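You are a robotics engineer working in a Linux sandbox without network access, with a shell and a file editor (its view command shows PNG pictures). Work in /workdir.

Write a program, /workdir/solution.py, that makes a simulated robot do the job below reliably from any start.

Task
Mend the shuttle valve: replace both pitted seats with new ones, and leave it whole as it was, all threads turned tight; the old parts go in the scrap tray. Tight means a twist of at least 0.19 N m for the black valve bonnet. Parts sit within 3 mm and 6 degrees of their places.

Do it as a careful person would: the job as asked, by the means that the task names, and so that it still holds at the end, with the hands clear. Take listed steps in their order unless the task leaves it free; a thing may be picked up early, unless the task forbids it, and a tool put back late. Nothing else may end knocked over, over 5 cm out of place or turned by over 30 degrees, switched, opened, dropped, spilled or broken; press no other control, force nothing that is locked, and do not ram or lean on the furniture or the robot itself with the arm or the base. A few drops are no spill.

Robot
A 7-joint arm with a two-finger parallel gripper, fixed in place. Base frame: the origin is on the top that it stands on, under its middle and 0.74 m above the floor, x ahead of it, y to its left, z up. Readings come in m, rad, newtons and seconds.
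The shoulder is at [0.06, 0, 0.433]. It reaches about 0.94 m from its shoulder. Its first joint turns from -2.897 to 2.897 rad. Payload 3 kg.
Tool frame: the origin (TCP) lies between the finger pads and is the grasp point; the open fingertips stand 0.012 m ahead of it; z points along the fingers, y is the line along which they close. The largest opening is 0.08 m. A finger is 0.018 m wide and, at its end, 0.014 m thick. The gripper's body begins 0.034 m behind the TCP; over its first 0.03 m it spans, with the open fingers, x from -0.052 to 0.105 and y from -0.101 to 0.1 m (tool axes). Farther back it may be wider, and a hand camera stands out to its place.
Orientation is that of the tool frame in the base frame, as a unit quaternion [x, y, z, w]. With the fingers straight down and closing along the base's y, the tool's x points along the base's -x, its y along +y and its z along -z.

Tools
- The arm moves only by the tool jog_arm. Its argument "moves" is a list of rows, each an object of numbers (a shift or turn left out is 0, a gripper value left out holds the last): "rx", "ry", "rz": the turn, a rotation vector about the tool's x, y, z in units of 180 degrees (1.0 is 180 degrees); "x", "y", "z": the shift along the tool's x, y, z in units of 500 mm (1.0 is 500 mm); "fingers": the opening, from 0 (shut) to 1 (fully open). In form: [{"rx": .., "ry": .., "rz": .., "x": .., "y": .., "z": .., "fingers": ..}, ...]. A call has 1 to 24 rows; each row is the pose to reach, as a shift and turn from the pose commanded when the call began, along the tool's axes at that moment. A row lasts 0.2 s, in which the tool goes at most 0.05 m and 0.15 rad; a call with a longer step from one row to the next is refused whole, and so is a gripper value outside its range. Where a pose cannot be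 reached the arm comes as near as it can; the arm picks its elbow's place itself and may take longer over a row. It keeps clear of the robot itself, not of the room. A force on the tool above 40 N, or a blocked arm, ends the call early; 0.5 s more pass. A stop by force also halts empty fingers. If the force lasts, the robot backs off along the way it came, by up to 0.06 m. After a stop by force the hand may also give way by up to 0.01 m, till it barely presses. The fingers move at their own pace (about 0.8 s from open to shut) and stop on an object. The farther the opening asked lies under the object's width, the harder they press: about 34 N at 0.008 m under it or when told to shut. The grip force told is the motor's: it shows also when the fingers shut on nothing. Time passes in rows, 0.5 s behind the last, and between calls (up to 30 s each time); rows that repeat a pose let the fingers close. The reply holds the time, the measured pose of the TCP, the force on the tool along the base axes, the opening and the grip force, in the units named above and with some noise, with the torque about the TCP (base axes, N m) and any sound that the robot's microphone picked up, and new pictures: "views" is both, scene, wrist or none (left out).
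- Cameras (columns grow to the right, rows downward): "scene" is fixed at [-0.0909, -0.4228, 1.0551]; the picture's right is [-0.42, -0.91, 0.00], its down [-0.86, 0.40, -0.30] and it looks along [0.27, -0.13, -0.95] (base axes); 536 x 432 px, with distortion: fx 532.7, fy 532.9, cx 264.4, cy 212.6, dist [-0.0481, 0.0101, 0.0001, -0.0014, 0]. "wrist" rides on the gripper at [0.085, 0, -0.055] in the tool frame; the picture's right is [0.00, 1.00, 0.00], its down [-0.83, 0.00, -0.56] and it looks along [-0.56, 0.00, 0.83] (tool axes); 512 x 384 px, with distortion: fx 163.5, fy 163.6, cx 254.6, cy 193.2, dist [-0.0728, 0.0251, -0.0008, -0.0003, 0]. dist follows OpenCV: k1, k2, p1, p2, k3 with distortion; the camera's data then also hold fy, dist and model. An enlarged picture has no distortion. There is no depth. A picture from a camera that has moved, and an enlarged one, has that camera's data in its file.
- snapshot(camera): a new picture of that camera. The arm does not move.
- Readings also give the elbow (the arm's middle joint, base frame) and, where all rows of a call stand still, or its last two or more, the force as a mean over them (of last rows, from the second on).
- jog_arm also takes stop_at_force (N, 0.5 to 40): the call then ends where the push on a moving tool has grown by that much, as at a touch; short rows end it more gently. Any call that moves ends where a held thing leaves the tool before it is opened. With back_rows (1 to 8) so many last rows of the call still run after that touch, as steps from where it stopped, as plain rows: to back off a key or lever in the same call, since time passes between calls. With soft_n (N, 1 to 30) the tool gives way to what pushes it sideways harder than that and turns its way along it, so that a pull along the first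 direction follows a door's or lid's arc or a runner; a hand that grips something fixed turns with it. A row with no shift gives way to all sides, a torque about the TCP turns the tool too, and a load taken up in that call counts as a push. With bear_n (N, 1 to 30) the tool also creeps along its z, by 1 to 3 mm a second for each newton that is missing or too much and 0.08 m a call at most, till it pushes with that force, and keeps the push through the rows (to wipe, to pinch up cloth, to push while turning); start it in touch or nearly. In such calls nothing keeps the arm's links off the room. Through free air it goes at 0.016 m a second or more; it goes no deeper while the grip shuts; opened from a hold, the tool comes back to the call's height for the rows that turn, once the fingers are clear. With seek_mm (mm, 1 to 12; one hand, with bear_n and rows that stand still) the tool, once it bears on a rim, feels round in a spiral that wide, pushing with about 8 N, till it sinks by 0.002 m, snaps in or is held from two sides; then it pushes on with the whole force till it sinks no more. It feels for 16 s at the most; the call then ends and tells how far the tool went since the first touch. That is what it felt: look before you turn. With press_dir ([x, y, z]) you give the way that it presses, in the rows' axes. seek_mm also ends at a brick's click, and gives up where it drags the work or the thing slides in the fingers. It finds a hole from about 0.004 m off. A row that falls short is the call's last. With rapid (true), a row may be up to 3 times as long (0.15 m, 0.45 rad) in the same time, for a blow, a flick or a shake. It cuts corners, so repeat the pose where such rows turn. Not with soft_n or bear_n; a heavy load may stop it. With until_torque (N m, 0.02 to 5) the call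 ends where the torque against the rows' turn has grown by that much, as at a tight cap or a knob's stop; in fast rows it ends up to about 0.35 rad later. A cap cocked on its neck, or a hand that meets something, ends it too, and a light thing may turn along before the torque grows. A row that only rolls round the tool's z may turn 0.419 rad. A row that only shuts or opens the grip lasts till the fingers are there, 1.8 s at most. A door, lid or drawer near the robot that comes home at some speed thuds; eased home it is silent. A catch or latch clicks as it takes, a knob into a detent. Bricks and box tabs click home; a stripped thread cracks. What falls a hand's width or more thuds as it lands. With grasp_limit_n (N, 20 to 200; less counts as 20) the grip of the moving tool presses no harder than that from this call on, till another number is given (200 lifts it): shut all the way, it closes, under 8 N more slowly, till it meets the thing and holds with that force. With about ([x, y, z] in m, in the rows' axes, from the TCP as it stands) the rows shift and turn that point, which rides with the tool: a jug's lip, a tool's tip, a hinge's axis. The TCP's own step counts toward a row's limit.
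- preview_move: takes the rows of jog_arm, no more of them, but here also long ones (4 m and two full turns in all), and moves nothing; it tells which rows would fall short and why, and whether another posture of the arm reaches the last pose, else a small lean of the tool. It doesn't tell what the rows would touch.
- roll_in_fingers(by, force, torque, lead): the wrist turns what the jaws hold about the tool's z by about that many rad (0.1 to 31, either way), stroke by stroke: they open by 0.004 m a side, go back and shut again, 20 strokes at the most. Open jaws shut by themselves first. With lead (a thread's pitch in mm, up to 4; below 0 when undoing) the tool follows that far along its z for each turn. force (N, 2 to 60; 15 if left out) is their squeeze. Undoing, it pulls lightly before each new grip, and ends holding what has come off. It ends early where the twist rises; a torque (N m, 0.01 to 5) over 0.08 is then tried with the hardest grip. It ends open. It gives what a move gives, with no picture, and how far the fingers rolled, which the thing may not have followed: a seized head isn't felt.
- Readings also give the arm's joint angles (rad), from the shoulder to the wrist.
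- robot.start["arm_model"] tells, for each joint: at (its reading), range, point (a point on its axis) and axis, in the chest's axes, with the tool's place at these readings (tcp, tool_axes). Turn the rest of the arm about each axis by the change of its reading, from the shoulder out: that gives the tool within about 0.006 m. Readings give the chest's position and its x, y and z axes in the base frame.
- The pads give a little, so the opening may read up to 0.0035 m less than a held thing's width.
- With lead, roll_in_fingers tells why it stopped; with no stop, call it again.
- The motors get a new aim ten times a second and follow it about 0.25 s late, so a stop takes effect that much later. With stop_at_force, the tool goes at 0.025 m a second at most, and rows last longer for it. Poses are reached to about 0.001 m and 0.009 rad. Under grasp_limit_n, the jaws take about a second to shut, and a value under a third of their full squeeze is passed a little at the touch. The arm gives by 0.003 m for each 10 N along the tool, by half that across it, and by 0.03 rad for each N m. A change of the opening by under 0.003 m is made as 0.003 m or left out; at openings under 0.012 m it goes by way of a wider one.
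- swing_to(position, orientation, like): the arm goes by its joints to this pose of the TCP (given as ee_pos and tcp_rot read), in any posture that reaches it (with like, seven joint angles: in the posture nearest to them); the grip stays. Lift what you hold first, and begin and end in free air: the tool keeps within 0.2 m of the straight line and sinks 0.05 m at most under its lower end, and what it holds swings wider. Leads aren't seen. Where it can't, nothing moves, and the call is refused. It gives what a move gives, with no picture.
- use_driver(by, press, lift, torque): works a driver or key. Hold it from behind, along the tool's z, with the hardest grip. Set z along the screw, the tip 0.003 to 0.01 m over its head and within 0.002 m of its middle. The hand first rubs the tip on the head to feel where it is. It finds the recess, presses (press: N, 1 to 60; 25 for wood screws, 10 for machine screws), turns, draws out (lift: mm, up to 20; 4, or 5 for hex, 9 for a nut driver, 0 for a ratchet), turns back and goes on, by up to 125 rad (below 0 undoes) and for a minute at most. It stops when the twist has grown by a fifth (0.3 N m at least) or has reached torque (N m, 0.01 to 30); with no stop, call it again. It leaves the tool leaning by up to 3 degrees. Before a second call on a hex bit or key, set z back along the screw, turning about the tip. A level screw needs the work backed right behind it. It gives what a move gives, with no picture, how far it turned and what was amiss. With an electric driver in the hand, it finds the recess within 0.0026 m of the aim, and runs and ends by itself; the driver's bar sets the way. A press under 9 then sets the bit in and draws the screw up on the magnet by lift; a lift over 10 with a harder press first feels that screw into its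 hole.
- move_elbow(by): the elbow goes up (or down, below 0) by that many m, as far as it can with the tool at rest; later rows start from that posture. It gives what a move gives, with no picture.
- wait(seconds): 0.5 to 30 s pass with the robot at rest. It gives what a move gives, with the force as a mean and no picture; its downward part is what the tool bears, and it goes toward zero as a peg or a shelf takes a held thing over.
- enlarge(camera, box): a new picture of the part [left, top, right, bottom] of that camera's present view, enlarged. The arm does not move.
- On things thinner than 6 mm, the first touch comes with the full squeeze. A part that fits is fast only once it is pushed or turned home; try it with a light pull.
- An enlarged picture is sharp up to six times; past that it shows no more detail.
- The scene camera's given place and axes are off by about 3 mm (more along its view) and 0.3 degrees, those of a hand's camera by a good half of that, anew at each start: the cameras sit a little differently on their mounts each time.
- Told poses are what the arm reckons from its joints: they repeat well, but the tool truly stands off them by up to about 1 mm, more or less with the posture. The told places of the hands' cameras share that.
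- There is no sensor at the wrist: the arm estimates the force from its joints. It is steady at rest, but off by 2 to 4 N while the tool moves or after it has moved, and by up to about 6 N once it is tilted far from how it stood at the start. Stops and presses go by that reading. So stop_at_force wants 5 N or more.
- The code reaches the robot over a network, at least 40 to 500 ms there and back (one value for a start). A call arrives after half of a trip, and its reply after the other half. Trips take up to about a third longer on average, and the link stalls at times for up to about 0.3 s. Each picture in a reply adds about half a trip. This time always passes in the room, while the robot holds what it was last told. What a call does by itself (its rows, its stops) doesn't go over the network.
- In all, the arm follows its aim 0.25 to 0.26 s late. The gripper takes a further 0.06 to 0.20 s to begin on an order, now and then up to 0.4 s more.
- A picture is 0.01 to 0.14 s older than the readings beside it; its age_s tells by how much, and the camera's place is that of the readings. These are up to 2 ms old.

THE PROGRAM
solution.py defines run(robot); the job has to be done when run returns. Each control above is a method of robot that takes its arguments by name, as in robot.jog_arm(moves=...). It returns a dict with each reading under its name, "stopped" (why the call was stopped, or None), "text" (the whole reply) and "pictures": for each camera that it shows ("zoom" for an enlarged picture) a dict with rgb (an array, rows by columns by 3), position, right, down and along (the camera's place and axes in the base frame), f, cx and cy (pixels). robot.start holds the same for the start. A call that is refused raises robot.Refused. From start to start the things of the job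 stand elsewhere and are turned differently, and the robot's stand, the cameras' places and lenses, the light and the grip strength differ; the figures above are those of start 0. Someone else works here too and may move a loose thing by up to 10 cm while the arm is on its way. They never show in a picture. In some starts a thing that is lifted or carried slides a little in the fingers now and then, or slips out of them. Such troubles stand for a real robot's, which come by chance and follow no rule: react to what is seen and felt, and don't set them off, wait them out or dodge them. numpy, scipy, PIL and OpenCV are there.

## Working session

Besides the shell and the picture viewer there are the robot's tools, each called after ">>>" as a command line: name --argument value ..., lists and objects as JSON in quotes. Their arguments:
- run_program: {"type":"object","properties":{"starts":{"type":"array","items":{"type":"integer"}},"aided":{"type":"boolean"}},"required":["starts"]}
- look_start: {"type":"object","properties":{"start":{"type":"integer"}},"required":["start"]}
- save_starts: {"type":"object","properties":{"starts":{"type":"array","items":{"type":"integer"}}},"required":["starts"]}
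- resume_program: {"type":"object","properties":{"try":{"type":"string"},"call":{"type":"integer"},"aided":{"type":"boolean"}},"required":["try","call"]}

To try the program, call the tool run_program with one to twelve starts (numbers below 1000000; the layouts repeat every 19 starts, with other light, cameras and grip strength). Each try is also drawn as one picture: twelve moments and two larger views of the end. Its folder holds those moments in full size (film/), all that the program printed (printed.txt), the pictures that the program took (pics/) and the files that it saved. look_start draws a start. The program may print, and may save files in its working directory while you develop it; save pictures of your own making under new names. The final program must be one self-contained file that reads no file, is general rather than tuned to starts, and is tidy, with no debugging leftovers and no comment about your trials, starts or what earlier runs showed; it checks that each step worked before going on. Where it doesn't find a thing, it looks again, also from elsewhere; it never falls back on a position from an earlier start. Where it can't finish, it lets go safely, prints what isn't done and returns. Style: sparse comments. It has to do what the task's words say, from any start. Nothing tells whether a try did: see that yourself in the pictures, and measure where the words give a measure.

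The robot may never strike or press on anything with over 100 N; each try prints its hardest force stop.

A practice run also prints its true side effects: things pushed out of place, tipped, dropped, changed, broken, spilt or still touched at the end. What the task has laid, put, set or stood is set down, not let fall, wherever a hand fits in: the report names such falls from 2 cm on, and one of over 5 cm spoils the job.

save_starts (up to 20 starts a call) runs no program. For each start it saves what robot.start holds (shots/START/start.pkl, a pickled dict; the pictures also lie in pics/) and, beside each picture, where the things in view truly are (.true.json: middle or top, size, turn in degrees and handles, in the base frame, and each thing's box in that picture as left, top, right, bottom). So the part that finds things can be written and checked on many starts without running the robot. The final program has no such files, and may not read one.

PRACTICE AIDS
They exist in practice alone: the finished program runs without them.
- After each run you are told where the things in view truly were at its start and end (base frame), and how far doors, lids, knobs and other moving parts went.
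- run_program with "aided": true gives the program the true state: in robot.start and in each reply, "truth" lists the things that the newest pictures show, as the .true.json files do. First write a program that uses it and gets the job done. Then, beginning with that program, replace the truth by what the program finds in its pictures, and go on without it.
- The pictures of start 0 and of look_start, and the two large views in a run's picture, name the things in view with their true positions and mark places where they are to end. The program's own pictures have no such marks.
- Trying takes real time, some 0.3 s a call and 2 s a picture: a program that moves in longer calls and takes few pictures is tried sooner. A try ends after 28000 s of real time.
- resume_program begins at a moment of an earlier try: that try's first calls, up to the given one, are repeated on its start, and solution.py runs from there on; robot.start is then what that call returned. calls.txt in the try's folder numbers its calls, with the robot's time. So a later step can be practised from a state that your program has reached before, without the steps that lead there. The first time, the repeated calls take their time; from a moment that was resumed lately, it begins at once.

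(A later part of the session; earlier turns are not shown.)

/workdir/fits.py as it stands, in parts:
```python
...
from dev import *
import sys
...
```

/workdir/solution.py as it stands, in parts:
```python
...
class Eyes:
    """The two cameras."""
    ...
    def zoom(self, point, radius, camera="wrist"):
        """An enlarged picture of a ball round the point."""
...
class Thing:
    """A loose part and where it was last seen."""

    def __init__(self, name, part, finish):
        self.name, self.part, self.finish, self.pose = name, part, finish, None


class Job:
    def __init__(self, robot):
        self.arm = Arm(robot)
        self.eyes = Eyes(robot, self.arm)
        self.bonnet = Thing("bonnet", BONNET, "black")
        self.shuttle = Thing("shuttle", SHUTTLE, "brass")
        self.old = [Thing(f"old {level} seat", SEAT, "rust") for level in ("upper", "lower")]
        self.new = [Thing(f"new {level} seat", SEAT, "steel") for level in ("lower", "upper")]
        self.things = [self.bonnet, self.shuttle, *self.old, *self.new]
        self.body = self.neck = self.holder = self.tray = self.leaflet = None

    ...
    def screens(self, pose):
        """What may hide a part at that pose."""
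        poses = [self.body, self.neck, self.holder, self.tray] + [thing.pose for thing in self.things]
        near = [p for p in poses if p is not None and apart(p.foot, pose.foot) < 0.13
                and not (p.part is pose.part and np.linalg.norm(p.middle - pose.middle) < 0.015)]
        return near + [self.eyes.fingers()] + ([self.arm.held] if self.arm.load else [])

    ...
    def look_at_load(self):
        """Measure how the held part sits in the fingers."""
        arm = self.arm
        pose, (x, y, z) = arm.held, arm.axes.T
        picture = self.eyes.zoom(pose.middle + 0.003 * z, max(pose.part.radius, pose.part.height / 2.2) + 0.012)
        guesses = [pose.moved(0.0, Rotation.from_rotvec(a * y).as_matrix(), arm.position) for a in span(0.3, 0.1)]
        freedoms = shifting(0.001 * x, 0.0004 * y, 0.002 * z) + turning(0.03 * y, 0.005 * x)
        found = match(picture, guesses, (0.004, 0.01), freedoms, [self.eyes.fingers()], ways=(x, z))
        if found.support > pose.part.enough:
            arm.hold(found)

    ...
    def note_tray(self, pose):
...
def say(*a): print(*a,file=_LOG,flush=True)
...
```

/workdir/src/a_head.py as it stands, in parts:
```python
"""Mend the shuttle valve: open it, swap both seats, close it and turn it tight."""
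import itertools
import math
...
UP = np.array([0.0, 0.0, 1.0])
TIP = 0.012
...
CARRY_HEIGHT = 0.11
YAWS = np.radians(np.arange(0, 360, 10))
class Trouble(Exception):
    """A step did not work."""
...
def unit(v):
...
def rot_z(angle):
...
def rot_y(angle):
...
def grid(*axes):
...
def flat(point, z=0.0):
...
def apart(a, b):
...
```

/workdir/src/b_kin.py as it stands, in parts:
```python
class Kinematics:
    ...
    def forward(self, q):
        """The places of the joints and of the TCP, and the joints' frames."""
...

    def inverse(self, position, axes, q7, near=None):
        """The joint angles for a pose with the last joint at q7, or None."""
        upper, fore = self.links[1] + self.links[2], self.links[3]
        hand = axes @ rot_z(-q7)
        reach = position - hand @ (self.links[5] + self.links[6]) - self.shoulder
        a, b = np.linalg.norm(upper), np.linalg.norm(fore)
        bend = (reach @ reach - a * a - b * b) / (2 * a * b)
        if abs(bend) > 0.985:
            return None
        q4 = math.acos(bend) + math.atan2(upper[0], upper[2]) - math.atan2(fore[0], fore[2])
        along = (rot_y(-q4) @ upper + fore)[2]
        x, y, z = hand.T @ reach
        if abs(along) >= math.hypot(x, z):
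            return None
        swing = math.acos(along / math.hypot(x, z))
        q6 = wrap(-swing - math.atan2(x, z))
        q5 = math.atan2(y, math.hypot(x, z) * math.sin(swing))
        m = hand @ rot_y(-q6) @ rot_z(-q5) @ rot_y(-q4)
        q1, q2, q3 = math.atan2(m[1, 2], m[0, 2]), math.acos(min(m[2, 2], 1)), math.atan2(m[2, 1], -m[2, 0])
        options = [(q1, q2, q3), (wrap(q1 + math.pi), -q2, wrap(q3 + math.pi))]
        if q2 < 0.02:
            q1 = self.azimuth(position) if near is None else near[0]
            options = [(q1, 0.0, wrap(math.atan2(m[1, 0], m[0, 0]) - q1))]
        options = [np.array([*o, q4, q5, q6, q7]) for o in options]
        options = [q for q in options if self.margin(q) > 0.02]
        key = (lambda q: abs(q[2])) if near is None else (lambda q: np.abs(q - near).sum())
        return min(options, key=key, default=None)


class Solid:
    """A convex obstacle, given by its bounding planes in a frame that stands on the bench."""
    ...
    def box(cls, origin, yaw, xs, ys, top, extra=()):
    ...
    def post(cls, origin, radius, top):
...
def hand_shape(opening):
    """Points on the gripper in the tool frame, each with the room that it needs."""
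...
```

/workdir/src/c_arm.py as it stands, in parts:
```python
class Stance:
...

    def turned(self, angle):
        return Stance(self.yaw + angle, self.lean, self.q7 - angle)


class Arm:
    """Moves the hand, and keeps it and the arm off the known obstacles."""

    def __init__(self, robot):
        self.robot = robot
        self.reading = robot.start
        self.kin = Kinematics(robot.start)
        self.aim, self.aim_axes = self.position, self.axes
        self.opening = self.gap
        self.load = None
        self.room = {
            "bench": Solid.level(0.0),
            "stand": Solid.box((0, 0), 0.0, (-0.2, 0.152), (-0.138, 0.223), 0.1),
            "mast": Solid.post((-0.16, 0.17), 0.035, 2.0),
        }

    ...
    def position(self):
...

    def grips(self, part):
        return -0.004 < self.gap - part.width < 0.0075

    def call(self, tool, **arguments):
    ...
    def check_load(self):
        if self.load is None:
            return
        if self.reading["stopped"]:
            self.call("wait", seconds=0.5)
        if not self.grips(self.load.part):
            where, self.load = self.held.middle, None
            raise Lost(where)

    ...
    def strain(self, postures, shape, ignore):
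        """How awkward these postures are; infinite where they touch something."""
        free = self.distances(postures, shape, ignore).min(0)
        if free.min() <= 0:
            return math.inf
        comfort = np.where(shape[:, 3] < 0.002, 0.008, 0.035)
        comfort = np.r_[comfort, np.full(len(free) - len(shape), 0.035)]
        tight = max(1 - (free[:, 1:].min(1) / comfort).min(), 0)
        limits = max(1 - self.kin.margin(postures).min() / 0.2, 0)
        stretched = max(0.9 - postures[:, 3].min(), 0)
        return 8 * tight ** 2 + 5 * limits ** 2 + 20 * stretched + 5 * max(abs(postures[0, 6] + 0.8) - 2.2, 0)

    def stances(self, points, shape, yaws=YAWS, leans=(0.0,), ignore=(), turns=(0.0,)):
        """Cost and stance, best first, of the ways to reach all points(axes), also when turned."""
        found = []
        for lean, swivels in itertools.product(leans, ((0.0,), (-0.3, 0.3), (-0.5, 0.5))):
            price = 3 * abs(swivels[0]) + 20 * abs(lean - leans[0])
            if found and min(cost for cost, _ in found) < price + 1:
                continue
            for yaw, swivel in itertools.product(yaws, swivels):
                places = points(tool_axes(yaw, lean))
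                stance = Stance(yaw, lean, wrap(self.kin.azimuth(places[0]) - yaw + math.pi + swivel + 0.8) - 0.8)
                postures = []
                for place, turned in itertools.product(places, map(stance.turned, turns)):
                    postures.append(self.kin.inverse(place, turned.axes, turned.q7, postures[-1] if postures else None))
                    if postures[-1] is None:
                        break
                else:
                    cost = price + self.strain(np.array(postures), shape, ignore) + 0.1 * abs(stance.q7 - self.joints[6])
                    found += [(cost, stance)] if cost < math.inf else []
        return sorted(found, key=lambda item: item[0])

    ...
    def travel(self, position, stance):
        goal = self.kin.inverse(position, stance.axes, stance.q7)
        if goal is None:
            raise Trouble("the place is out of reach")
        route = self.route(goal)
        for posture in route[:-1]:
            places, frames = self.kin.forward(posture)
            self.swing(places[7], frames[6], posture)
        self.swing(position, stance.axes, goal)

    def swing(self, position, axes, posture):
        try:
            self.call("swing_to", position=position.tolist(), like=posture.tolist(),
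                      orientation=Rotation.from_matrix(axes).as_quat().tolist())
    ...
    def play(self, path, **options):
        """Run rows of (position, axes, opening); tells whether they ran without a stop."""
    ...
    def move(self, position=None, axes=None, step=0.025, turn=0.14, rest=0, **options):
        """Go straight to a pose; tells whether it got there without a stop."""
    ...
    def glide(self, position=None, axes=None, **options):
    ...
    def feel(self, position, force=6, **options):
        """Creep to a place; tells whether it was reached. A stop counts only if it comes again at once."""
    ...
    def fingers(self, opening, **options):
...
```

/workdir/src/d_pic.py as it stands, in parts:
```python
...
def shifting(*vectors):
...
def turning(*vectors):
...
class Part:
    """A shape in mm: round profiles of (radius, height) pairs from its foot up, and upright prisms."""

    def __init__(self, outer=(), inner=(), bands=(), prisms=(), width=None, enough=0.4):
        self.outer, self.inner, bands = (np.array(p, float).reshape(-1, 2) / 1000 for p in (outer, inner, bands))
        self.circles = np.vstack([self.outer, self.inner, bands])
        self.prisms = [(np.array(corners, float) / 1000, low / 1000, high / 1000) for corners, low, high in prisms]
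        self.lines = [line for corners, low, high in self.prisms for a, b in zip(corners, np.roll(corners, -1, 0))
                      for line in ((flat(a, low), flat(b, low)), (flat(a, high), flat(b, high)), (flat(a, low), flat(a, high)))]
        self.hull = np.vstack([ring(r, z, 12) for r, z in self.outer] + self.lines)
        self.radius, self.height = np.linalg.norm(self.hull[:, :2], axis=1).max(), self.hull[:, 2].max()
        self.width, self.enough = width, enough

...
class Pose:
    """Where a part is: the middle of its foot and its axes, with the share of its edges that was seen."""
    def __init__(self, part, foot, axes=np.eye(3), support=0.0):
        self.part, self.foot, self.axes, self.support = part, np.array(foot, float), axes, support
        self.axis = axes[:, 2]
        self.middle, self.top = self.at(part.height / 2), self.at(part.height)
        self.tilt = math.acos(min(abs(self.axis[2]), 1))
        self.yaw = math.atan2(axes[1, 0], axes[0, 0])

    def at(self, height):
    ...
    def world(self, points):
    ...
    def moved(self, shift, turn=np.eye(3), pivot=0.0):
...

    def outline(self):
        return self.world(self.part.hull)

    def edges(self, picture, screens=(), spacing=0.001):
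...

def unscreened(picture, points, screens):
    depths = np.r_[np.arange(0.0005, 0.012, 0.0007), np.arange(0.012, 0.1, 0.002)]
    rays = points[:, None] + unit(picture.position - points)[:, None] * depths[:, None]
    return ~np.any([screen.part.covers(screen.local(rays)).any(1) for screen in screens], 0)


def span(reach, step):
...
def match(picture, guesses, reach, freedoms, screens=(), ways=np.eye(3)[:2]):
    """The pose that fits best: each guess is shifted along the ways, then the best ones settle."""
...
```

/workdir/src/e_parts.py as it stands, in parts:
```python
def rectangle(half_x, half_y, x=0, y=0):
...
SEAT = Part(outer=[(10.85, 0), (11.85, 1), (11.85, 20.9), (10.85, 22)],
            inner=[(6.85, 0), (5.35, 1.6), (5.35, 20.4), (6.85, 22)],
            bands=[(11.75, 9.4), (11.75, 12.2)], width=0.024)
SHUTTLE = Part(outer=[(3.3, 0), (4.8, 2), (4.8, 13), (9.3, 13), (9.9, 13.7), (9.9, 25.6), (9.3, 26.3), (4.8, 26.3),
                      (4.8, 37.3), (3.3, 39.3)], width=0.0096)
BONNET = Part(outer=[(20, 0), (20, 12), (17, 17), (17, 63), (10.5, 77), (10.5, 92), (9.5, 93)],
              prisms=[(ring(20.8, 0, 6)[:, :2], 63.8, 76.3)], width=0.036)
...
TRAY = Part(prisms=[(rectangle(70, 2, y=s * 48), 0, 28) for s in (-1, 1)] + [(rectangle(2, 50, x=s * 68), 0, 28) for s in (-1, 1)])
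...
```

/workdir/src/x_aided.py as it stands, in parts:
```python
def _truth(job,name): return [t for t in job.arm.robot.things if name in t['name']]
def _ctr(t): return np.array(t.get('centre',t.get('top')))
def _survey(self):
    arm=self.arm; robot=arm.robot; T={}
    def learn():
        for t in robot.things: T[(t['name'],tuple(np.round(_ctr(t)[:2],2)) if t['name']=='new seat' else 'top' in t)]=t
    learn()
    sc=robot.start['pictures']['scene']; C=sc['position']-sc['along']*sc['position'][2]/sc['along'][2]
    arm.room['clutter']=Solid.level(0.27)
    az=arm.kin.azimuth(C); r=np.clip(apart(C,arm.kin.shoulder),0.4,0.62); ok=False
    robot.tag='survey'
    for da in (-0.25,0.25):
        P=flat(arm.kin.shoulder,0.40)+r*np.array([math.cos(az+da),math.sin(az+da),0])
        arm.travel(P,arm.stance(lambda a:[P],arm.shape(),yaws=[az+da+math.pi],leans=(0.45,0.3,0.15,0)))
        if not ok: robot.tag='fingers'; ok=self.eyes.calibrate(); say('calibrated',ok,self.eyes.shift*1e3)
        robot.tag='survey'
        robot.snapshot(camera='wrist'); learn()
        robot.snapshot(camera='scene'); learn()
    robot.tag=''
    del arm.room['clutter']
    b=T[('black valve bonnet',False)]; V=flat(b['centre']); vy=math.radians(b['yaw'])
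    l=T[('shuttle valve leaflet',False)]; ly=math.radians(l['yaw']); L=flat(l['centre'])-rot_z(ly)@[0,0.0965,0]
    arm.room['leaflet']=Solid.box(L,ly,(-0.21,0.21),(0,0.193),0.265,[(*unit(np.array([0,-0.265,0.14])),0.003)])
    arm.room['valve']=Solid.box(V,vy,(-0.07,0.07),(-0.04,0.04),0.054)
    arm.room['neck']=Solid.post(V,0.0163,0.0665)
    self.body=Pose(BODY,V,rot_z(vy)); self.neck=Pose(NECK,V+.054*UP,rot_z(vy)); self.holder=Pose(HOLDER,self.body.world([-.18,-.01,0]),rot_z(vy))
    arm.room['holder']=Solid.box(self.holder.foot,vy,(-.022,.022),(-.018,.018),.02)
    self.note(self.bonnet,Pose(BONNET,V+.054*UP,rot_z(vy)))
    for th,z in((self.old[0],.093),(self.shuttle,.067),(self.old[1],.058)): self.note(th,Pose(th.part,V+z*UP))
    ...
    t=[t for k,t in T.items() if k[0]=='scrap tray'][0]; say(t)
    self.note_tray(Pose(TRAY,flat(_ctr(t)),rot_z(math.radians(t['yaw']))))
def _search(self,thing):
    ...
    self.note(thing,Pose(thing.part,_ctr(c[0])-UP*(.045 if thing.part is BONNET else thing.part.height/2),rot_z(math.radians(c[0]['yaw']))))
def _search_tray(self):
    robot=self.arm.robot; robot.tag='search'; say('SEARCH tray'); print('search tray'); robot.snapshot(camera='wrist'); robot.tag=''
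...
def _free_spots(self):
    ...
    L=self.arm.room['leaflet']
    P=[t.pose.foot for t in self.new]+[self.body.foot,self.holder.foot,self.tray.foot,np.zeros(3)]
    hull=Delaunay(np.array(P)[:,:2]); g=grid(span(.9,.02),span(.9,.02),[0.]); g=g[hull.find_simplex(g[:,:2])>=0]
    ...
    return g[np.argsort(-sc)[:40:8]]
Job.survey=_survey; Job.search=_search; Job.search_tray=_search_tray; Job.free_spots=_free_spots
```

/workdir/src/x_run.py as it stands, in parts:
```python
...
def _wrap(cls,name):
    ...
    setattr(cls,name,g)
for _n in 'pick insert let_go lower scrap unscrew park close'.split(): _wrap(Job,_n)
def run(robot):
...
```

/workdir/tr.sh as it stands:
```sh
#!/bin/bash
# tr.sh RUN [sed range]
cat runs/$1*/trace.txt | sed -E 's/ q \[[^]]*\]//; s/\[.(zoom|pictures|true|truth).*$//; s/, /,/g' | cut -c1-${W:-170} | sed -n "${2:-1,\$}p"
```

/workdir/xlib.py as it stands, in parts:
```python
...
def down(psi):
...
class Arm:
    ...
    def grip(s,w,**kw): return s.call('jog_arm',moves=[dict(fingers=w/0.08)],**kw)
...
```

View /workdir/v/a.png

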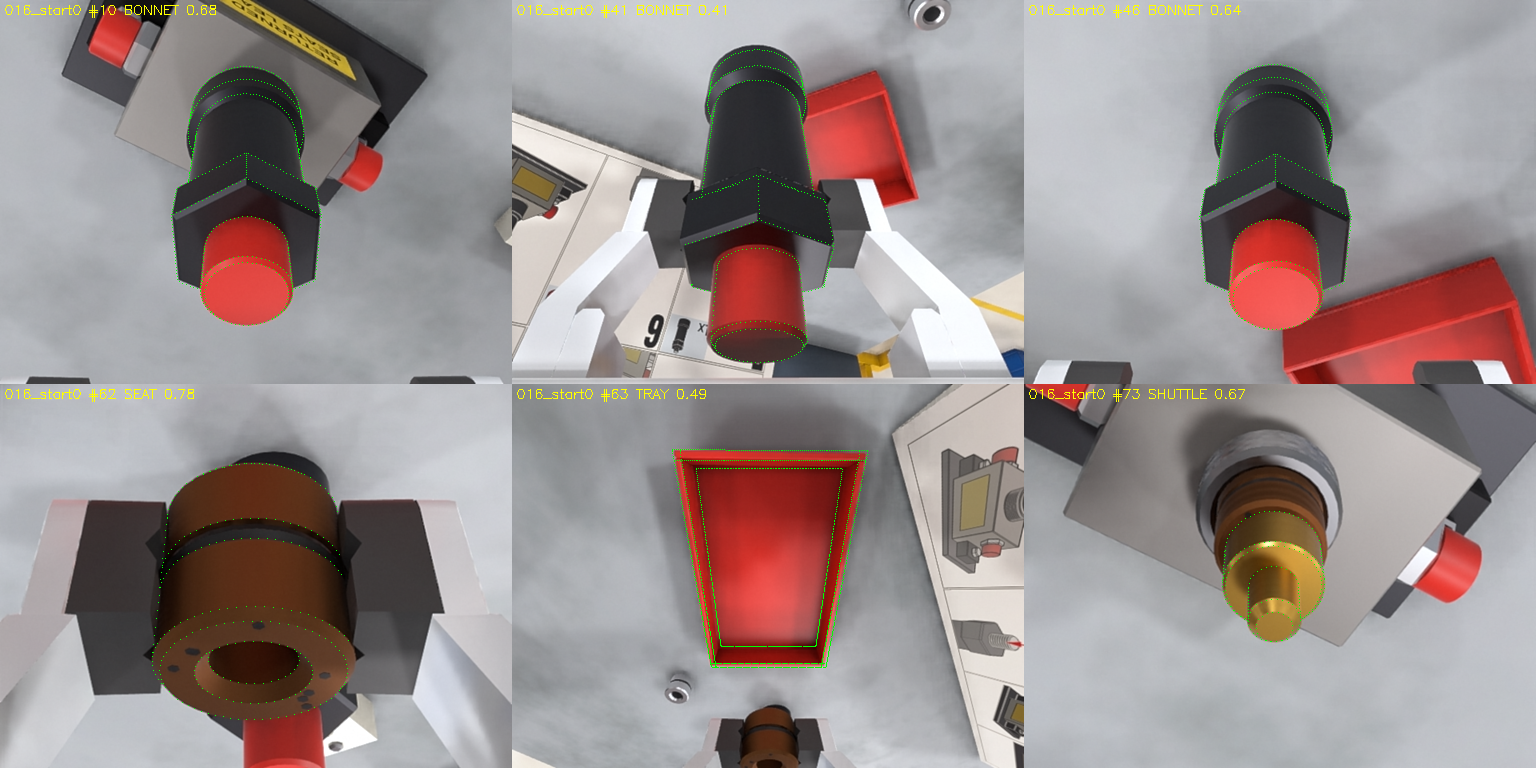

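```bash
cd /workdir
python - <<'E'
s=open('src/c_arm.py').read()
s=s.replace('''        self.swing(position, stance.axes, goal)

''','''        self.swing(position, stance.axes, goal)
        self.call("wait", seconds=0.5)
        self.check_load()

''')
s=s.replace('''        self.opening = self.gap
''','''        self.opening = self.width = self.gap
''')
s=s.replace('''    def grips(self, part):
        return -0.004 < self.gap - part.width < 0.0075
''','''    def grips(self, width):
        self.width = width
        return -0.004 < self.gap - width < 0.0075
''').replace("self.grips(self.load.part)","self.grips(self.width)")
s=s.replace('''        if free.min() <= 0:
            return math.inf
''','''        swivel = self.kin.swivel(postures[0])
        if free.min() <= 0 or swivel > 0.6:
            return math.inf
''').replace('''        return 8 * tight ** 2 + 5 * limits ** 2 + 20 * stretched + 5 * max(abs(postures[0, 6] + 0.8) - 2.2, 0)
''','''        wound = max(abs(postures[0, 6] + 0.8) - 2.2, 0)
        return 8 * tight ** 2 + 5 * limits ** 2 + 20 * stretched + 5 * wound + 4 * swivel
''')
s=s.replace('''itertools.product(leans, ((0.0,), (-0.3, 0.3), (-0.5, 0.5))):
            price = 3 * abs(swivels[0]) + 20 * abs(lean - leans[0])
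''','''itertools.product(leans, ((0.0,), (-0.25, 0.25, -0.5, 0.5), (-0.75, 0.75))):
            price = 20 * abs(lean - leans[0])
''')
open('src/c_arm.py','w').write(s)
s=open('src/b_kin.py').read()
s=s.replace('''    def inverse(self''','''    def swivel(self, q):
        """How far the elbow leans out of the upright plane through shoulder and wrist."""
        places, _ = self.forward(q)
        line, elbow = unit(places[5] - self.shoulder), places[3] - self.shoulder
        return math.asin(min(abs(unit(np.cross(UP, line)) @ unit(elbow - line * (line @ elbow))), 1))

    def inverse(self''')
open('src/b_kin.py','w').write(s)
s=open('src/d_pic.py').read()
s=s.replace("prisms=(), width=None, enough=0.4)","prisms=(), enough=0.4)").replace("self.width, self.enough = width, enough","self.enough = enough")
s=s.replace('''        self.yaw = math.atan2(axes[1, 0], axes[0, 0])
''','''        self.lying = self.tilt > 0.8
        self.yaw = math.atan2(*axes[1::-1, 2 if self.lying else 0])
''')
s=s.replace('''    def outline(self):
        return self.world(self.part.hull)
''','''    def turned(self, angle):
        return self.moved(0.0, rot_z(angle), self.middle)

    def outline(self):
        return self.world(self.part.hull)

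    def heights(self):
        heights = self.outline()[:, 2]
        return heights.min(), heights.max()
''')
s=s.replace('''def unscreened(''','''def resting(part, point, yaw=0.0, lying=False):
    """The part on a level face, its middle over that point of the face."""
    if not lying:
        return Pose(part, point, rot_z(yaw))
    axes = rot_z(yaw) @ rot_y(math.pi / 2)
    return Pose(part, point + part.radius * UP - part.height / 2 * axes[:, 2], axes)


def unscreened(''')
open('src/d_pic.py','w').write(s)
s=open('src/e_parts.py').read()
import re
s=re.sub(r", width=[0-9.]+","",s)
s=s[:s.index('TRAY =')]+'''TRAY = Part(prisms=[(rectangle(70, 2, y=48), 4, 28), (rectangle(70, 2, y=-48), 4, 28), (rectangle(2, 46, x=68), 4, 28),
                    (rectangle(2, 46, x=-68), 4, 28), (rectangle(70, 50), 0, 4)], enough=0.3)

PITCH, THREAD = 0.0015, 0.006

# A grip: the part's width there, and the length from its foot that the fingers leave bare.
Grip = collections.namedtuple("Grip", "width bare")
SEAT_MIDDLE, SEAT_TOP = Grip(0.024, 0.003), Grip(0.024, 0.0105)
SHUTTLE_PIN, SHUTTLE_BODY = Grip(0.0096, 0.0273), Grip(0.02, 0.012)
BONNET_HEX = Grip(0.036, 0.056)
'''
open('src/e_parts.py','w').write(s)
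s=open('src/a_head.py').read()
s=s.replace("import itertools","import collections\nimport itertools")
open('src/a_head.py','w').write(s)
E
cat > src/g_bench.py <<'E'
class Thing:
    """A loose part and where it was last seen."""

    def __init__(self, name, part, finish):
        self.name, self.part, self.finish, self.pose = name, part, finish, None


class Bench:
    """What is known of the things on the bench, and the looks that keep it true."""

    def __init__(self, arm, eyes):
        self.arm, self.eyes = arm, eyes
        self.bonnet = Thing("bonnet", BONNET, "black")
        self.shuttle = Thing("shuttle", SHUTTLE, "brass")
        self.old = [Thing(f"old {level} seat", SEAT, "rust") for level in ("upper", "lower")]
        self.new = [Thing(f"new {level} seat", SEAT, "steel") for level in ("lower", "upper")]
        self.things = [self.bonnet, self.shuttle, *self.old, *self.new]
        self.body = self.neck = self.holder = self.tray = self.leaflet = None

    def note(self, thing, pose):
        thing.pose = pose
        self.arm.room.pop(thing.name, None)
        if pose is not None:
            radius = apart(pose.outline(), pose.middle).max()
            self.arm.room[thing.name] = Solid.post(pose.middle, radius, pose.heights()[1])

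    def note_fixture(self, name, pose):
        for i, (corners, _, top) in enumerate(pose.part.prisms):
            self.arm.room[name, i] = Solid.box(pose.foot, pose.yaw, *np.sort(corners, 0)[[0, -1]].T, top)
        return pose

    def screens(self, pose):
        """What may hide a part at that pose."""
        poses = [self.body, self.neck, self.holder, self.tray] + [thing.pose for thing in self.things]
        near = [p for p in poses if p is not None and apart(p.foot, pose.foot) < 0.13
                and not (p.part is pose.part and (p.part is TRAY or np.linalg.norm(p.middle - pose.middle) < 0.015))]
        return near + [self.eyes.fingers()] + ([self.arm.held] if self.arm.load else [])

    def sight(self, pose, reach=0.004):
        """Look at a part that should be near that pose; gives its pose or None."""
        part = pose.part
        picture = self.eyes.zoom(pose.middle, max(part.radius, part.height / 2.2) + reach + 0.006)
        turns = span(0.45, 0.11) if part is BONNET or pose.lying else span(0.1, 0.05) if part is TRAY else [0.0]
        found = match(picture, [pose.turned(a) for a in turns], reach, ON_LEVEL, self.screens(pose))
        return found if found.support > part.enough else None

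    def look_at_load(self):
        """Measure how the held part sits in the fingers."""
        arm = self.arm
        pose, (x, y, z) = arm.held, arm.axes.T
        picture = self.eyes.zoom(pose.middle + 0.003 * z, max(pose.part.radius, pose.part.height / 2.2) + 0.012)
        guesses = [pose.moved(0.0, Rotation.from_rotvec(a * y).as_matrix(), arm.position) for a in span(0.3, 0.1)]
        freedoms = shifting(0.001 * x, 0.0004 * y, 0.002 * z) + turning(0.03 * y, 0.005 * x, 0.005 * z)
        found = match(picture, guesses, (0.004, 0.01), freedoms, [self.eyes.fingers()], ways=(x, z))
        if found.support > pose.part.enough:
            arm.hold(found)

    def identify(self, thing, point, camera):
        """Take a close look at a point of a level face; gives the thing's pose if it is there."""
        part = thing.part
        picture = self.eyes.zoom(point + part.radius * UP, 0.7 * part.height + 0.018, camera)
        guesses = [resting(part, point, a) for a in (span(0.45, 0.11) if part is BONNET else [0.0])]
        guesses += [resting(part, point, a, True) for a in np.radians(np.arange(0, 360 if part is BONNET else 180, 12))]
        found = match(picture, guesses, 0.014, ON_LEVEL, self.screens(guesses[0]))
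        return found if found.support > part.enough else None

    def find_tray(self):
        seen = self.sight(self.tray, 0.015)
        self.tray = self.note_fixture("tray", seen or self.search_tray())
E
cat >> src/d_pic.py <<'E'


ON_LEVEL = shifting(*np.diag([0.003, 0.003, 0.0005])) + turning(0.05 * UP)
E
cat > src/h_job.py <<'E'
def finger_reach(axes, direction):
    return TIP * abs(axes[:, 2] @ direction) + 0.009 * abs(axes[:, 0] @ direction)


def grip_point(pose, grip, axes):
    point = pose.at(grip.bare + finger_reach(axes, pose.axis))
    return flat(point, max(point[2], pose.heights()[0] + finger_reach(axes, UP) + 0.0015))


def above(point, floor):
    """The point, raised till what rests on that floor hangs clear of the things about."""
    return point + max(CARRY_HEIGHT - floor, 0.065) * UP


class Hand:
    """Picks, carries and sets down."""

    def __init__(self, arm, bench):
        self.arm, self.bench = arm, bench

    def ways_to_grip(self, thing, grip, leans):
        """Cost, stance and pose (its foot at either end, if it lies), best first."""
        pose, ways = thing.pose, []
        for end in (pose, pose.turned(math.pi)) if pose.lying and pose.part is not BONNET else (pose,):
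            def points(axes, end=end):
                point = grip_point(end, grip, axes)
                return [point, above(point, end.heights()[0])]

            yaws = [end.yaw + math.pi] if end.lying else end.yaw + YAWS[::6] if end.part is BONNET else YAWS
            found = self.arm.stances(points, hand_shape(grip.width + 0.02), yaws, leans, [thing.name])
            ways += [(cost, stance, end) for cost, stance in found]
        return sorted(ways, key=lambda way: way[0])

    def pick(self, thing, grip, leans=(0, -0.15, 0.15, 0.3)):
        """Grip the thing and lift it; tells whether it was there to be gripped."""
        arm, bench = self.arm, self.bench
        ways = self.ways_to_grip(thing, grip, leans)
        if not ways:
            raise Trouble(f"the hand cannot get at the {thing.name}")
        _, stance, pose = ways[0]
        floor, top = pose.heights()
        hover = above(grip_point(pose, grip, stance.axes), floor)
        arm.fingers(grip.width + 0.02)
        arm.travel(hover, stance)
        pose = bench.sight(pose, 0.015)
        if pose is not None:
            arm.glide(flat(grip_point(pose, grip, stance.axes), top + 0.03))
            pose = bench.sight(pose)
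        if pose is not None:
            period = math.pi if pose.lying else math.pi / 3 if pose.part is BONNET else 0.001
            axes = stance.turned(math.remainder(pose.yaw - stance.yaw, period)).axes
            point = grip_point(pose, grip, axes)
            arm.glide(flat(point, top + 0.02), axes)
            if arm.feel(arm.aim + flat(point - arm.position, point[2] - arm.aim[2])):
                arm.fingers(0.0)
                if arm.grips(grip.width):
                    self.lift(thing, pose)
                    return True
                arm.fingers(grip.width + 0.02)
        arm.glide(flat(arm.aim, hover[2]))
        bench.note(thing, None)
        return False

    def lift(self, thing, pose):
        arm = self.arm
        across = arm.axes[:, 1]
        arm.hold(pose.moved(across * (across @ (arm.position - pose.middle))))
        self.bench.note(thing, None)
        clear = above(arm.aim, pose.heights()[0])
        if not arm.feel(arm.aim + 0.015 * UP, force=12):
            raise Trouble(f"the {thing.name} is stuck")
        arm.glide(clear, step=0.012)

    def hand_place(self, point, axes):
        """Where the TCP is when the load, held with these axes, rests on that point."""
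        load = self.arm.load.moved(0.0, axes)
        return point - flat(load.middle, load.heights()[0])

    def ways_to_put(self, point, leans, **options):
        def points(axes):
            place = self.hand_place(point, axes)
            return [place, above(place, point[2])]

        return self.arm.stances(points, hand_shape(self.arm.width + 0.014), leans=leans, **options)

    def upright_lean(self):
        x, _, z = self.arm.load.axis
        lean = math.atan2(-x, -z)
        return lean if abs(lean) > 0.015 else 0.0

    def carry(self, point, stance):
        self.arm.travel(above(self.hand_place(point, stance.axes), point[2]), stance)

    def bottom(self):
        held = self.arm.held
        return held.foot if held.tilt < 0.06 else flat(held.middle, held.heights()[0])

    def lower(self, point, rim, slack=0.0025):
        """Bring the load down past the rim's height onto that point; tells whether it got there."""
        arm = self.arm
        arm.glide(arm.aim + flat(point, rim + 0.012) - self.bottom(), step=0.012)
        arm.feel(arm.aim + point - 0.0007 * UP - self.bottom(), step=0.004)
        return self.bottom()[2] < point[2] + slack

    def let_go(self, thing, point):
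        """Open, rise, and look whether the thing rests on that point."""
        arm = self.arm
        pose = resting(thing.part, point, arm.held.yaw, arm.held.lying)
        arm.load = None
        arm.fingers(arm.width + 0.014)
        arm.glide(flat(arm.aim, pose.heights()[1] + 0.035), step=0.012)
        self.bench.note(thing, self.bench.sight(pose, 0.008))
        arm.glide(above(flat(arm.aim, pose.heights()[1]), point[2]))
        return thing.pose is not None

    def set_aside(self, thing):
        """Put the held thing on a free spot of the bench."""
        for point in self.bench.free_spots():
            leans = (0, 0.15, -0.15) if self.arm.held.lying else (self.upright_lean(),)
            for _, stance in self.ways_to_put(point, leans)[:1]:
                self.carry(point, stance)
                self.bench.look_at_load()
                if self.lower(point, 0.012):
                    return self.let_go(thing, point)
                self.arm.glide(above(self.arm.aim, self.bottom()[2]))
        raise Trouble(f"there is no free place for the {thing.name}")

    def insert(self, thing, base, depth):
        """Put the held thing on or into the base, its foot that far under the base's top."""
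        arm, bench = self.arm, self.bench
        foot = base.top - depth * UP
        for _ in range(6):
            ways = self.ways_to_put(foot, [self.upright_lean()], ignore=[t.name for t in bench.things if t.pose is base])
            if not ways:
                raise Trouble(f"the {thing.name} cannot be brought to its place")
            stance = ways[0][1]
            self.carry(foot, stance)
            aside = rot_z(stance.yaw)[:, 0] * 0.04 * math.sin(max(stance.lean, 0))
            arm.glide(arm.aim + base.top + 0.03 * UP - aside - arm.held.foot)
            bench.look_at_load()
            if arm.held.tilt < 0.035:
                aim = flat((bench.sight(base) or base).foot, foot[2])
                if self.lower(aim, base.top[2], 0.005):
                    return self.let_go(thing, aim)
            arm.glide(above(arm.aim, self.bottom()[2]), step=0.012)
        raise Trouble(f"the {thing.name} would not go into its place")

    def tray_spot(self):
        bench, options = self.bench, []
        taken = [thing.pose.middle for thing in bench.things if thing.pose is not None]
        for local in grid((-0.038, 0.0, 0.038), (-0.018, 0.0, 0.018), (0.0045,)):
            point = bench.tray.world(local)
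            if min(apart(taken, point)) > 0.034:
                found = self.ways_to_put(point, (0, 0.15, 0.3, 0.45), yaws=bench.tray.yaw + YAWS[::3])
                options += [(cost + 20 * abs(local[1]) - 10 * abs(local[0]), local, stance) for cost, stance in found[:1]]
        if not options:
            raise Trouble("there is no room in the tray")
        return min(options, key=lambda option: option[0])[1:]

    def discard(self, thing):
        """Set the held thing down in the tray."""
        bench = self.bench
        for _ in range(5):
            (local, stance), planned = self.tray_spot(), bench.tray
            self.carry(planned.world(local), stance)
            bench.look_at_load()
            bench.find_tray()
            if apart(bench.tray.outline(), planned.outline()).max() < 0.006:
                point = bench.tray.world(local)
                if self.lower(point, bench.tray.top[2]):
                    return self.let_go(thing, point)
                self.arm.glide(above(self.arm.aim, self.bottom()[2]))
        raise Trouble(f"the {thing.name} cannot be put in the tray")


class Job:
    def __init__(self, robot):
        self.arm = Arm(robot)
        self.bench = Bench(self.arm, Eyes(robot, self.arm))
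        self.hand = Hand(self.arm, self.bench)

    def persist(self, thing, done, step):
        """Repeat a step with a thing, and find the thing again, till it is where it should be."""
        for _ in range(8):
            if thing.pose is None:
                self.bench.search(thing)
            if done():
                return
            try:
                step()
            except Lost:
                self.arm.glide(flat(self.arm.aim, max(self.arm.aim[2], 0.2)))
        raise Trouble(f"the {thing.name} is not in its place")

    def scrap(self, seat, grip):
        def done():
            return (np.abs(self.bench.tray.local(seat.pose.middle)) < (0.062, 0.042, 0.025)).all()

        def step():
            if self.hand.pick(seat, SEAT_MIDDLE if seat.pose.lying else grip):
                self.hand.discard(seat)

        self.persist(seat, done, step)

    def fit(self, thing, grip, base, depth, or_on_bench=False):
        hand = self.hand

        def done():
            pose = thing.pose
            if or_on_bench and pose.heights()[0] < 0.003:
                return True
            return not pose.lying and np.linalg.norm(pose.foot - base.top + depth * UP) < 0.004

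        def step():
            hold = SHUTTLE_BODY if thing.part is SHUTTLE and thing.pose.lying else grip
            if not thing.pose.lying:
                if hand.pick(thing, hold):
                    hand.insert(thing, base, depth)
            elif hand.ways_to_grip(thing, hold, RAISING_LEANS):
                if hand.pick(thing, hold, RAISING_LEANS):
                    hand.insert(thing, base, depth)
            elif hand.pick(thing, hold):
                hand.set_aside(thing)

        self.persist(thing, done, step)

    def valve_stance(self):
        """The middle of a half turn that the hand can make on the bonnet."""
        bench = self.bench
        point = bench.neck.foot + BONNET_GRIP * UP
        return self.arm.stance(lambda axes: [point, point + 0.075 * UP], hand_shape(0.058), turns=(0, -1.6, -0.8, 0.8, 1.6),
                               yaws=bench.bonnet.pose.yaw + YAWS[3::6] if bench.bonnet.pose else YAWS,
                               ignore=[thing.name for thing in bench.things])

    def centre_on_bonnet(self, middle, last):
        """Look at the bonnet from both ends of the half turn; gives the grip's place for each yaw."""
        arm, bench, feet = self.arm, self.bench, {}
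        arm.fingers(0.056)
        for side in (-last, last):
            pose = bench.bonnet.pose
            arm.travel(pose.top + 0.04 * UP, middle.turned(side * math.pi / 2))
            pose = bench.sight(pose, 0.008)
            if pose is None:
                raise Trouble("the bonnet is not seen on the valve")
            bench.note(bench.bonnet, pose)
            feet[side] = pose.foot
        middle = middle.turned(math.remainder(pose.yaw - middle.yaw + math.pi / 2, math.pi / 3))
        centre, offset = (feet[1] + feet[-1]) / 2, flat(feet[1] - feet[-1]) / 2

        def place(turn, rise):
            point = centre + rot_z(turn - math.pi / 2) @ offset + (BONNET_GRIP + rise) * UP
            return point, middle.turned(turn).axes

        point, axes = place(last * math.pi / 2, 0.0)
        arm.glide(point + 0.025 * UP, axes)
        if not arm.feel(point):
            raise Trouble("the fingers do not pass the bonnet")
        return place

    def stroke(self, place, start, end, rise, **options):
        """Turn the gripped bonnet, following its thread; tells whether that went without a stop."""
        turns = np.linspace(start, end, 2 + int(abs(end - start) / 0.14))[1:]
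        return self.arm.play([(*place(t, rise + (t - start) * PITCH / math.tau), 0.0) for t in turns], **options)

    def regrip(self, place, start, end, rise, **options):
        arm = self.arm
        path = [(arm.aim, arm.aim_axes, 0.054)]
        path += [(arm.aim, rot_z(t) @ arm.aim_axes, 0.054) for t in np.linspace(0, end - start, 10)[1:]]
        path += [(*place(end, rise), opening) for opening in (0.054, 0.054, 0.0)]
        if not arm.play(path, **options) or not arm.grips(BONNET_HEX.width):
            raise Trouble("the fingers do not hold the bonnet")

    def unscrew(self):
        arm, half, bonnet = self.arm, math.pi / 2, self.bench.bonnet
        place = self.centre_on_bonnet(self.valve_stance(), -1)
        arm.fingers(0.0)
        for count in range(1, 15):
            if not arm.grips(BONNET_HEX.width) or not self.stroke(place, -half, half, min((count - 1) * PITCH / 2, THREAD)):
                raise Trouble("the bonnet does not turn")
            rise = min(count * PITCH / 2, THREAD)
            if count * PITCH / 2 > THREAD + 1e-4:
                if arm.move(arm.aim + 0.008 * UP, step=0.001, stop_at_force=10):
                    foot = flat(place(half, 0)[0], arm.position[2] - BONNET_GRIP)
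                    self.hand.lift(bonnet, Pose(BONNET, foot, rot_z(math.atan2(*arm.axes[1::-1, 0]))))
                    return
                arm.glide(*place(half, rise))
            self.regrip(place, half, -half, rise)
        raise Trouble("the bonnet does not come off")

    def cover(self):
        arm, bench, hand = self.arm, self.bench, self.hand
        foot = bench.neck.foot + THREAD * UP

        def step():
            if not hand.pick(bench.bonnet, BONNET_HEX):
                return
            arm.travel(foot + (BONNET_GRIP + 0.08) * UP, self.valve_stance().turned(math.pi / 2))
            bench.look_at_load()
            aim = flat((bench.sight(bench.neck) or bench.neck).foot, foot[2])
            if not hand.lower(aim, bench.new[1].pose.top[2]):
                raise Trouble("the bonnet does not go on")
            hand.let_go(bench.bonnet, aim)

        self.persist(bench.bonnet, lambda: np.linalg.norm(bench.bonnet.pose.foot - foot) < 0.005, step)

    def tighten(self):
        arm, bench, half = self.arm, self.bench, math.pi / 2
        place = self.centre_on_bonnet(self.valve_stance(), 1)
        arm.fingers(0.0, grasp_limit_n=22)
        for count in range(14):
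            rise = -min(count * PITCH / 2, THREAD)
            if count:
                self.regrip(place, -half, half, rise)
            if not self.stroke(place, half, -half, rise, until_torque=0.45):
                for _ in range(3):
                    arm.move(axes=rot_z(-0.04) @ arm.aim_axes, turn=0.012, rest=2)
                    say("tight?", arm.reading["moment"], arm.gap)
                break
        arm.fingers(0.058, grasp_limit_n=200)
        arm.glide(arm.aim + 0.07 * UP)
        bench.note(bench.bonnet, bench.sight(Pose(BONNET, bench.neck.foot, rot_z(0.0))))

    def open(self):
        bonnet = self.bench.bonnet
        self.unscrew()
        self.hand.set_aside(bonnet)

    def mend(self):
        bench = self.bench
        bench.survey()
        self.open()
        self.scrap(bench.old[0], SEAT_MIDDLE)
        self.fit(bench.shuttle, SHUTTLE_PIN, bench.holder, 0.013, or_on_bench=True)
        self.scrap(bench.old[1], SEAT_TOP)
        self.fit(bench.new[0], SEAT_TOP, bench.neck, 0.0085)
        self.fit(bench.shuttle, SHUTTLE_PIN, bench.new[0].pose, 0.013)
        self.fit(bench.new[1], SEAT_MIDDLE, bench.shuttle.pose, 0.013)
        self.cover()
        self.tighten()
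E
cat >> src/e_parts.py <<'E'
BONNET_GRIP = BONNET_HEX.bare + TIP
RAISING_LEANS = (0.6, 0.5)
E
python - <<'E'
s=open('/workdir/src/x_aided.py').read()
s=s.replace('''    arm.room['valve']=Solid.box(V,vy,(-0.07,0.07),(-0.04,0.04),0.054)
''','''    arm.room['ports']=Solid.box(V,vy,(-0.061,0.061),(-0.012,0.012),0.048)
''').replace('''    arm.room['holder']=Solid.box(self.holder.foot,vy,(-.022,.022),(-.018,.018),.02)
''','''    self.note_fixture('valve',self.body); self.note_fixture('holder',self.holder)
''').replace("self.note_tray(Pose(TRAY,flat(_ctr(t)),rot_z(math.radians(t['yaw']))))","self.tray=self.note_fixture('tray',Pose(TRAY,flat(_ctr(t)),rot_z(math.radians(t['yaw']))))")
a=s.index("    c=[]"); b=s.index("def _search_tray")
s=s[:a]+'''    self.arm.robot.wait(seconds=2.0)
    for cam in('wrist','scene'):
        robot.snapshot(camera=cam)
        c=_truth(self,{'steel':'new seat','rust':'pitted','brass':'brass','black':'black'}[thing.finish])
        c=[t for t in c if all(o.pose is None or o.finish!=thing.finish or np.linalg.norm(o.pose.middle-_ctr(t))>.012 for o in self.things)]
        say(c); print(' ',cam,[(t['centre'],t['tilt']) for t in c])
        for t in c[:1]:
            z=t['centre'][2]-(thing.part.radius if t['tilt']>45 else .045 if thing.part is BONNET else thing.part.height/2)
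            p=self.identify(thing,flat(_ctr(t),z),cam)
            if p: self.note(thing,p); robot.tag=''; return
    raise Trouble('search failed')
'''+s[b:]
s=s.replace("Job.survey=_survey; Job.search=_search; Job.search_tray=_search_tray; Job.free_spots=_free_spots","Bench.survey=_survey; Bench.search=_search; Bench.search_tray=_search_tray; Bench.free_spots=_free_spots")
s=s.replace("[t.pose.foot for t in self.new]","[t.pose.foot for t in self.new if t.pose]")
open('/workdir/src/x_aided.py','w').write(s)
s=open('/workdir/src/x_run.py').read()
s=s.replace("for _n in 'pick insert let_go lower scrap unscrew park close'.split(): _wrap(Job,_n)","for _n in 'pick insert let_go lower discard set_aside'.split(): _wrap(Hand,_n)\nfor _n in 'unscrew cover tighten'.split(): _wrap(Job,_n)")
open('/workdir/src/x_run.py','w').write(s)
E
./build.sh aided
```

```text
(no output)
```

>>> run_program --starts '[0,1,2]' --aided true

```text
start 0: the program ran to its end; ended at 446 s after 255 calls; force stops 0; side effects: sv bonnet is still touched; picture: runs/017_start0/film.png
truly, at the start (base frame, m): new seat middle [0.02, -0.413, 0.011], turned -48.0 degrees; new seat middle [0.147, -0.275, 0.011], turned 82.0 degrees; black valve bonnet middle [0.145, -0.69, 0.099], turned -90.0 degrees; red bonnet cap middle [0.145, -0.69, 0.139], turned -90.0 degrees; scrap tray top [0.287, -0.236, 0.004], turned -125.0 degrees
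truly, at the end (base frame, m): new seat middle [0.145, -0.69, 0.069], turned -36.0 degrees; brass shuttle middle [0.145, -0.691, 0.087], turned -24.0 degrees; new seat middle [0.145, -0.691, 0.104], turned 41.0 degrees; black valve bonnet middle [0.145, -0.692, 0.11], turned 170.0 degrees; red bonnet cap middle [0.145, -0.692, 0.15], turned 170.0 degrees; shuttle valve leaflet middle [0.489, -0.419, 0.133], turned -90.0 degrees
!! cover the bonnet does not go on t 446.1 # 255
FAILED the bonnet does not go on

start 1: the program ran to its end; ended at 463 s after 249 calls; force stops 0; side effects: none; picture: runs/017_start1/film.png
truly, at the start (base frame, m): new seat middle [0.326, 0.539, 0.011], turned -98.0 degrees; new seat middle [0.287, 0.302, 0.011], turned 118.0 degrees; black valve bonnet middle [0.255, 0.69, 0.099], turned 90.0 degrees; red bonnet cap middle [0.255, 0.69, 0.139], turned 90.0 degrees; scrap tray top [0.272, 0.19, 0.004], turned 22.0 degrees; shuttle valve leaflet middle [-0.062, 0.464, 0.133], turned 107.0 degrees
truly, at the end (base frame, m): black valve bonnet middle [0.255, 0.69, 0.1], turned -76.0 degrees; red bonnet cap middle [0.255, 0.69, 0.14], turned -76.0 degrees; pitted seat middle [0.271, 0.188, 0.015], turned 153.0 degrees; pitted seat middle [0.306, 0.204, 0.015], turned -20.0 degrees; scrap tray top [0.272, 0.19, 0.004], turned 22.0 degrees; shuttle valve leaflet middle [-0.062, 0.464, 0.133], turned 107.0 degrees
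done t 463.0

start 2: the program ran to its end; ended at 245 s after 116 calls; force stops 0; side effects: sv worn0 is still touched; picture: runs/017_start2/film.png
truly, at the start (base frame, m): new seat middle [0.631, 0.073, 0.011], turned 37.0 degrees; new seat middle [0.427, 0.103, 0.011], turned 108.0 degrees; black valve bonnet middle [0.64, 0.195, 0.099], turned 0.0 degrees; red bonnet cap middle [0.64, 0.195, 0.139], turned 0.0 degrees; scrap tray top [0.156, 0.278, 0.004], turned -118.0 degrees
truly, at the end (base frame, m): new seat middle [0.631, 0.073, 0.011], turned 37.0 degrees; brass shuttle middle [0.46, 0.185, 0.025], turned -172.0 degrees; new seat middle [0.427, 0.103, 0.011], turned 108.0 degrees; black valve bonnet middle [0.32, 0.24, 0.044], turned -180.0 degrees; red bonnet cap middle [0.32, 0.24, 0.085], turned -180.0 degrees; pitted seat middle [0.64, 0.195, 0.134], turned -1.0 degrees; shuttle valve leaflet middle [0.591, 0.585, 0.133], turned 12.0 degrees
!! discard old lower seat there is no room in the tray t 244.7 # 116
FAILED there is no room in the tray
```

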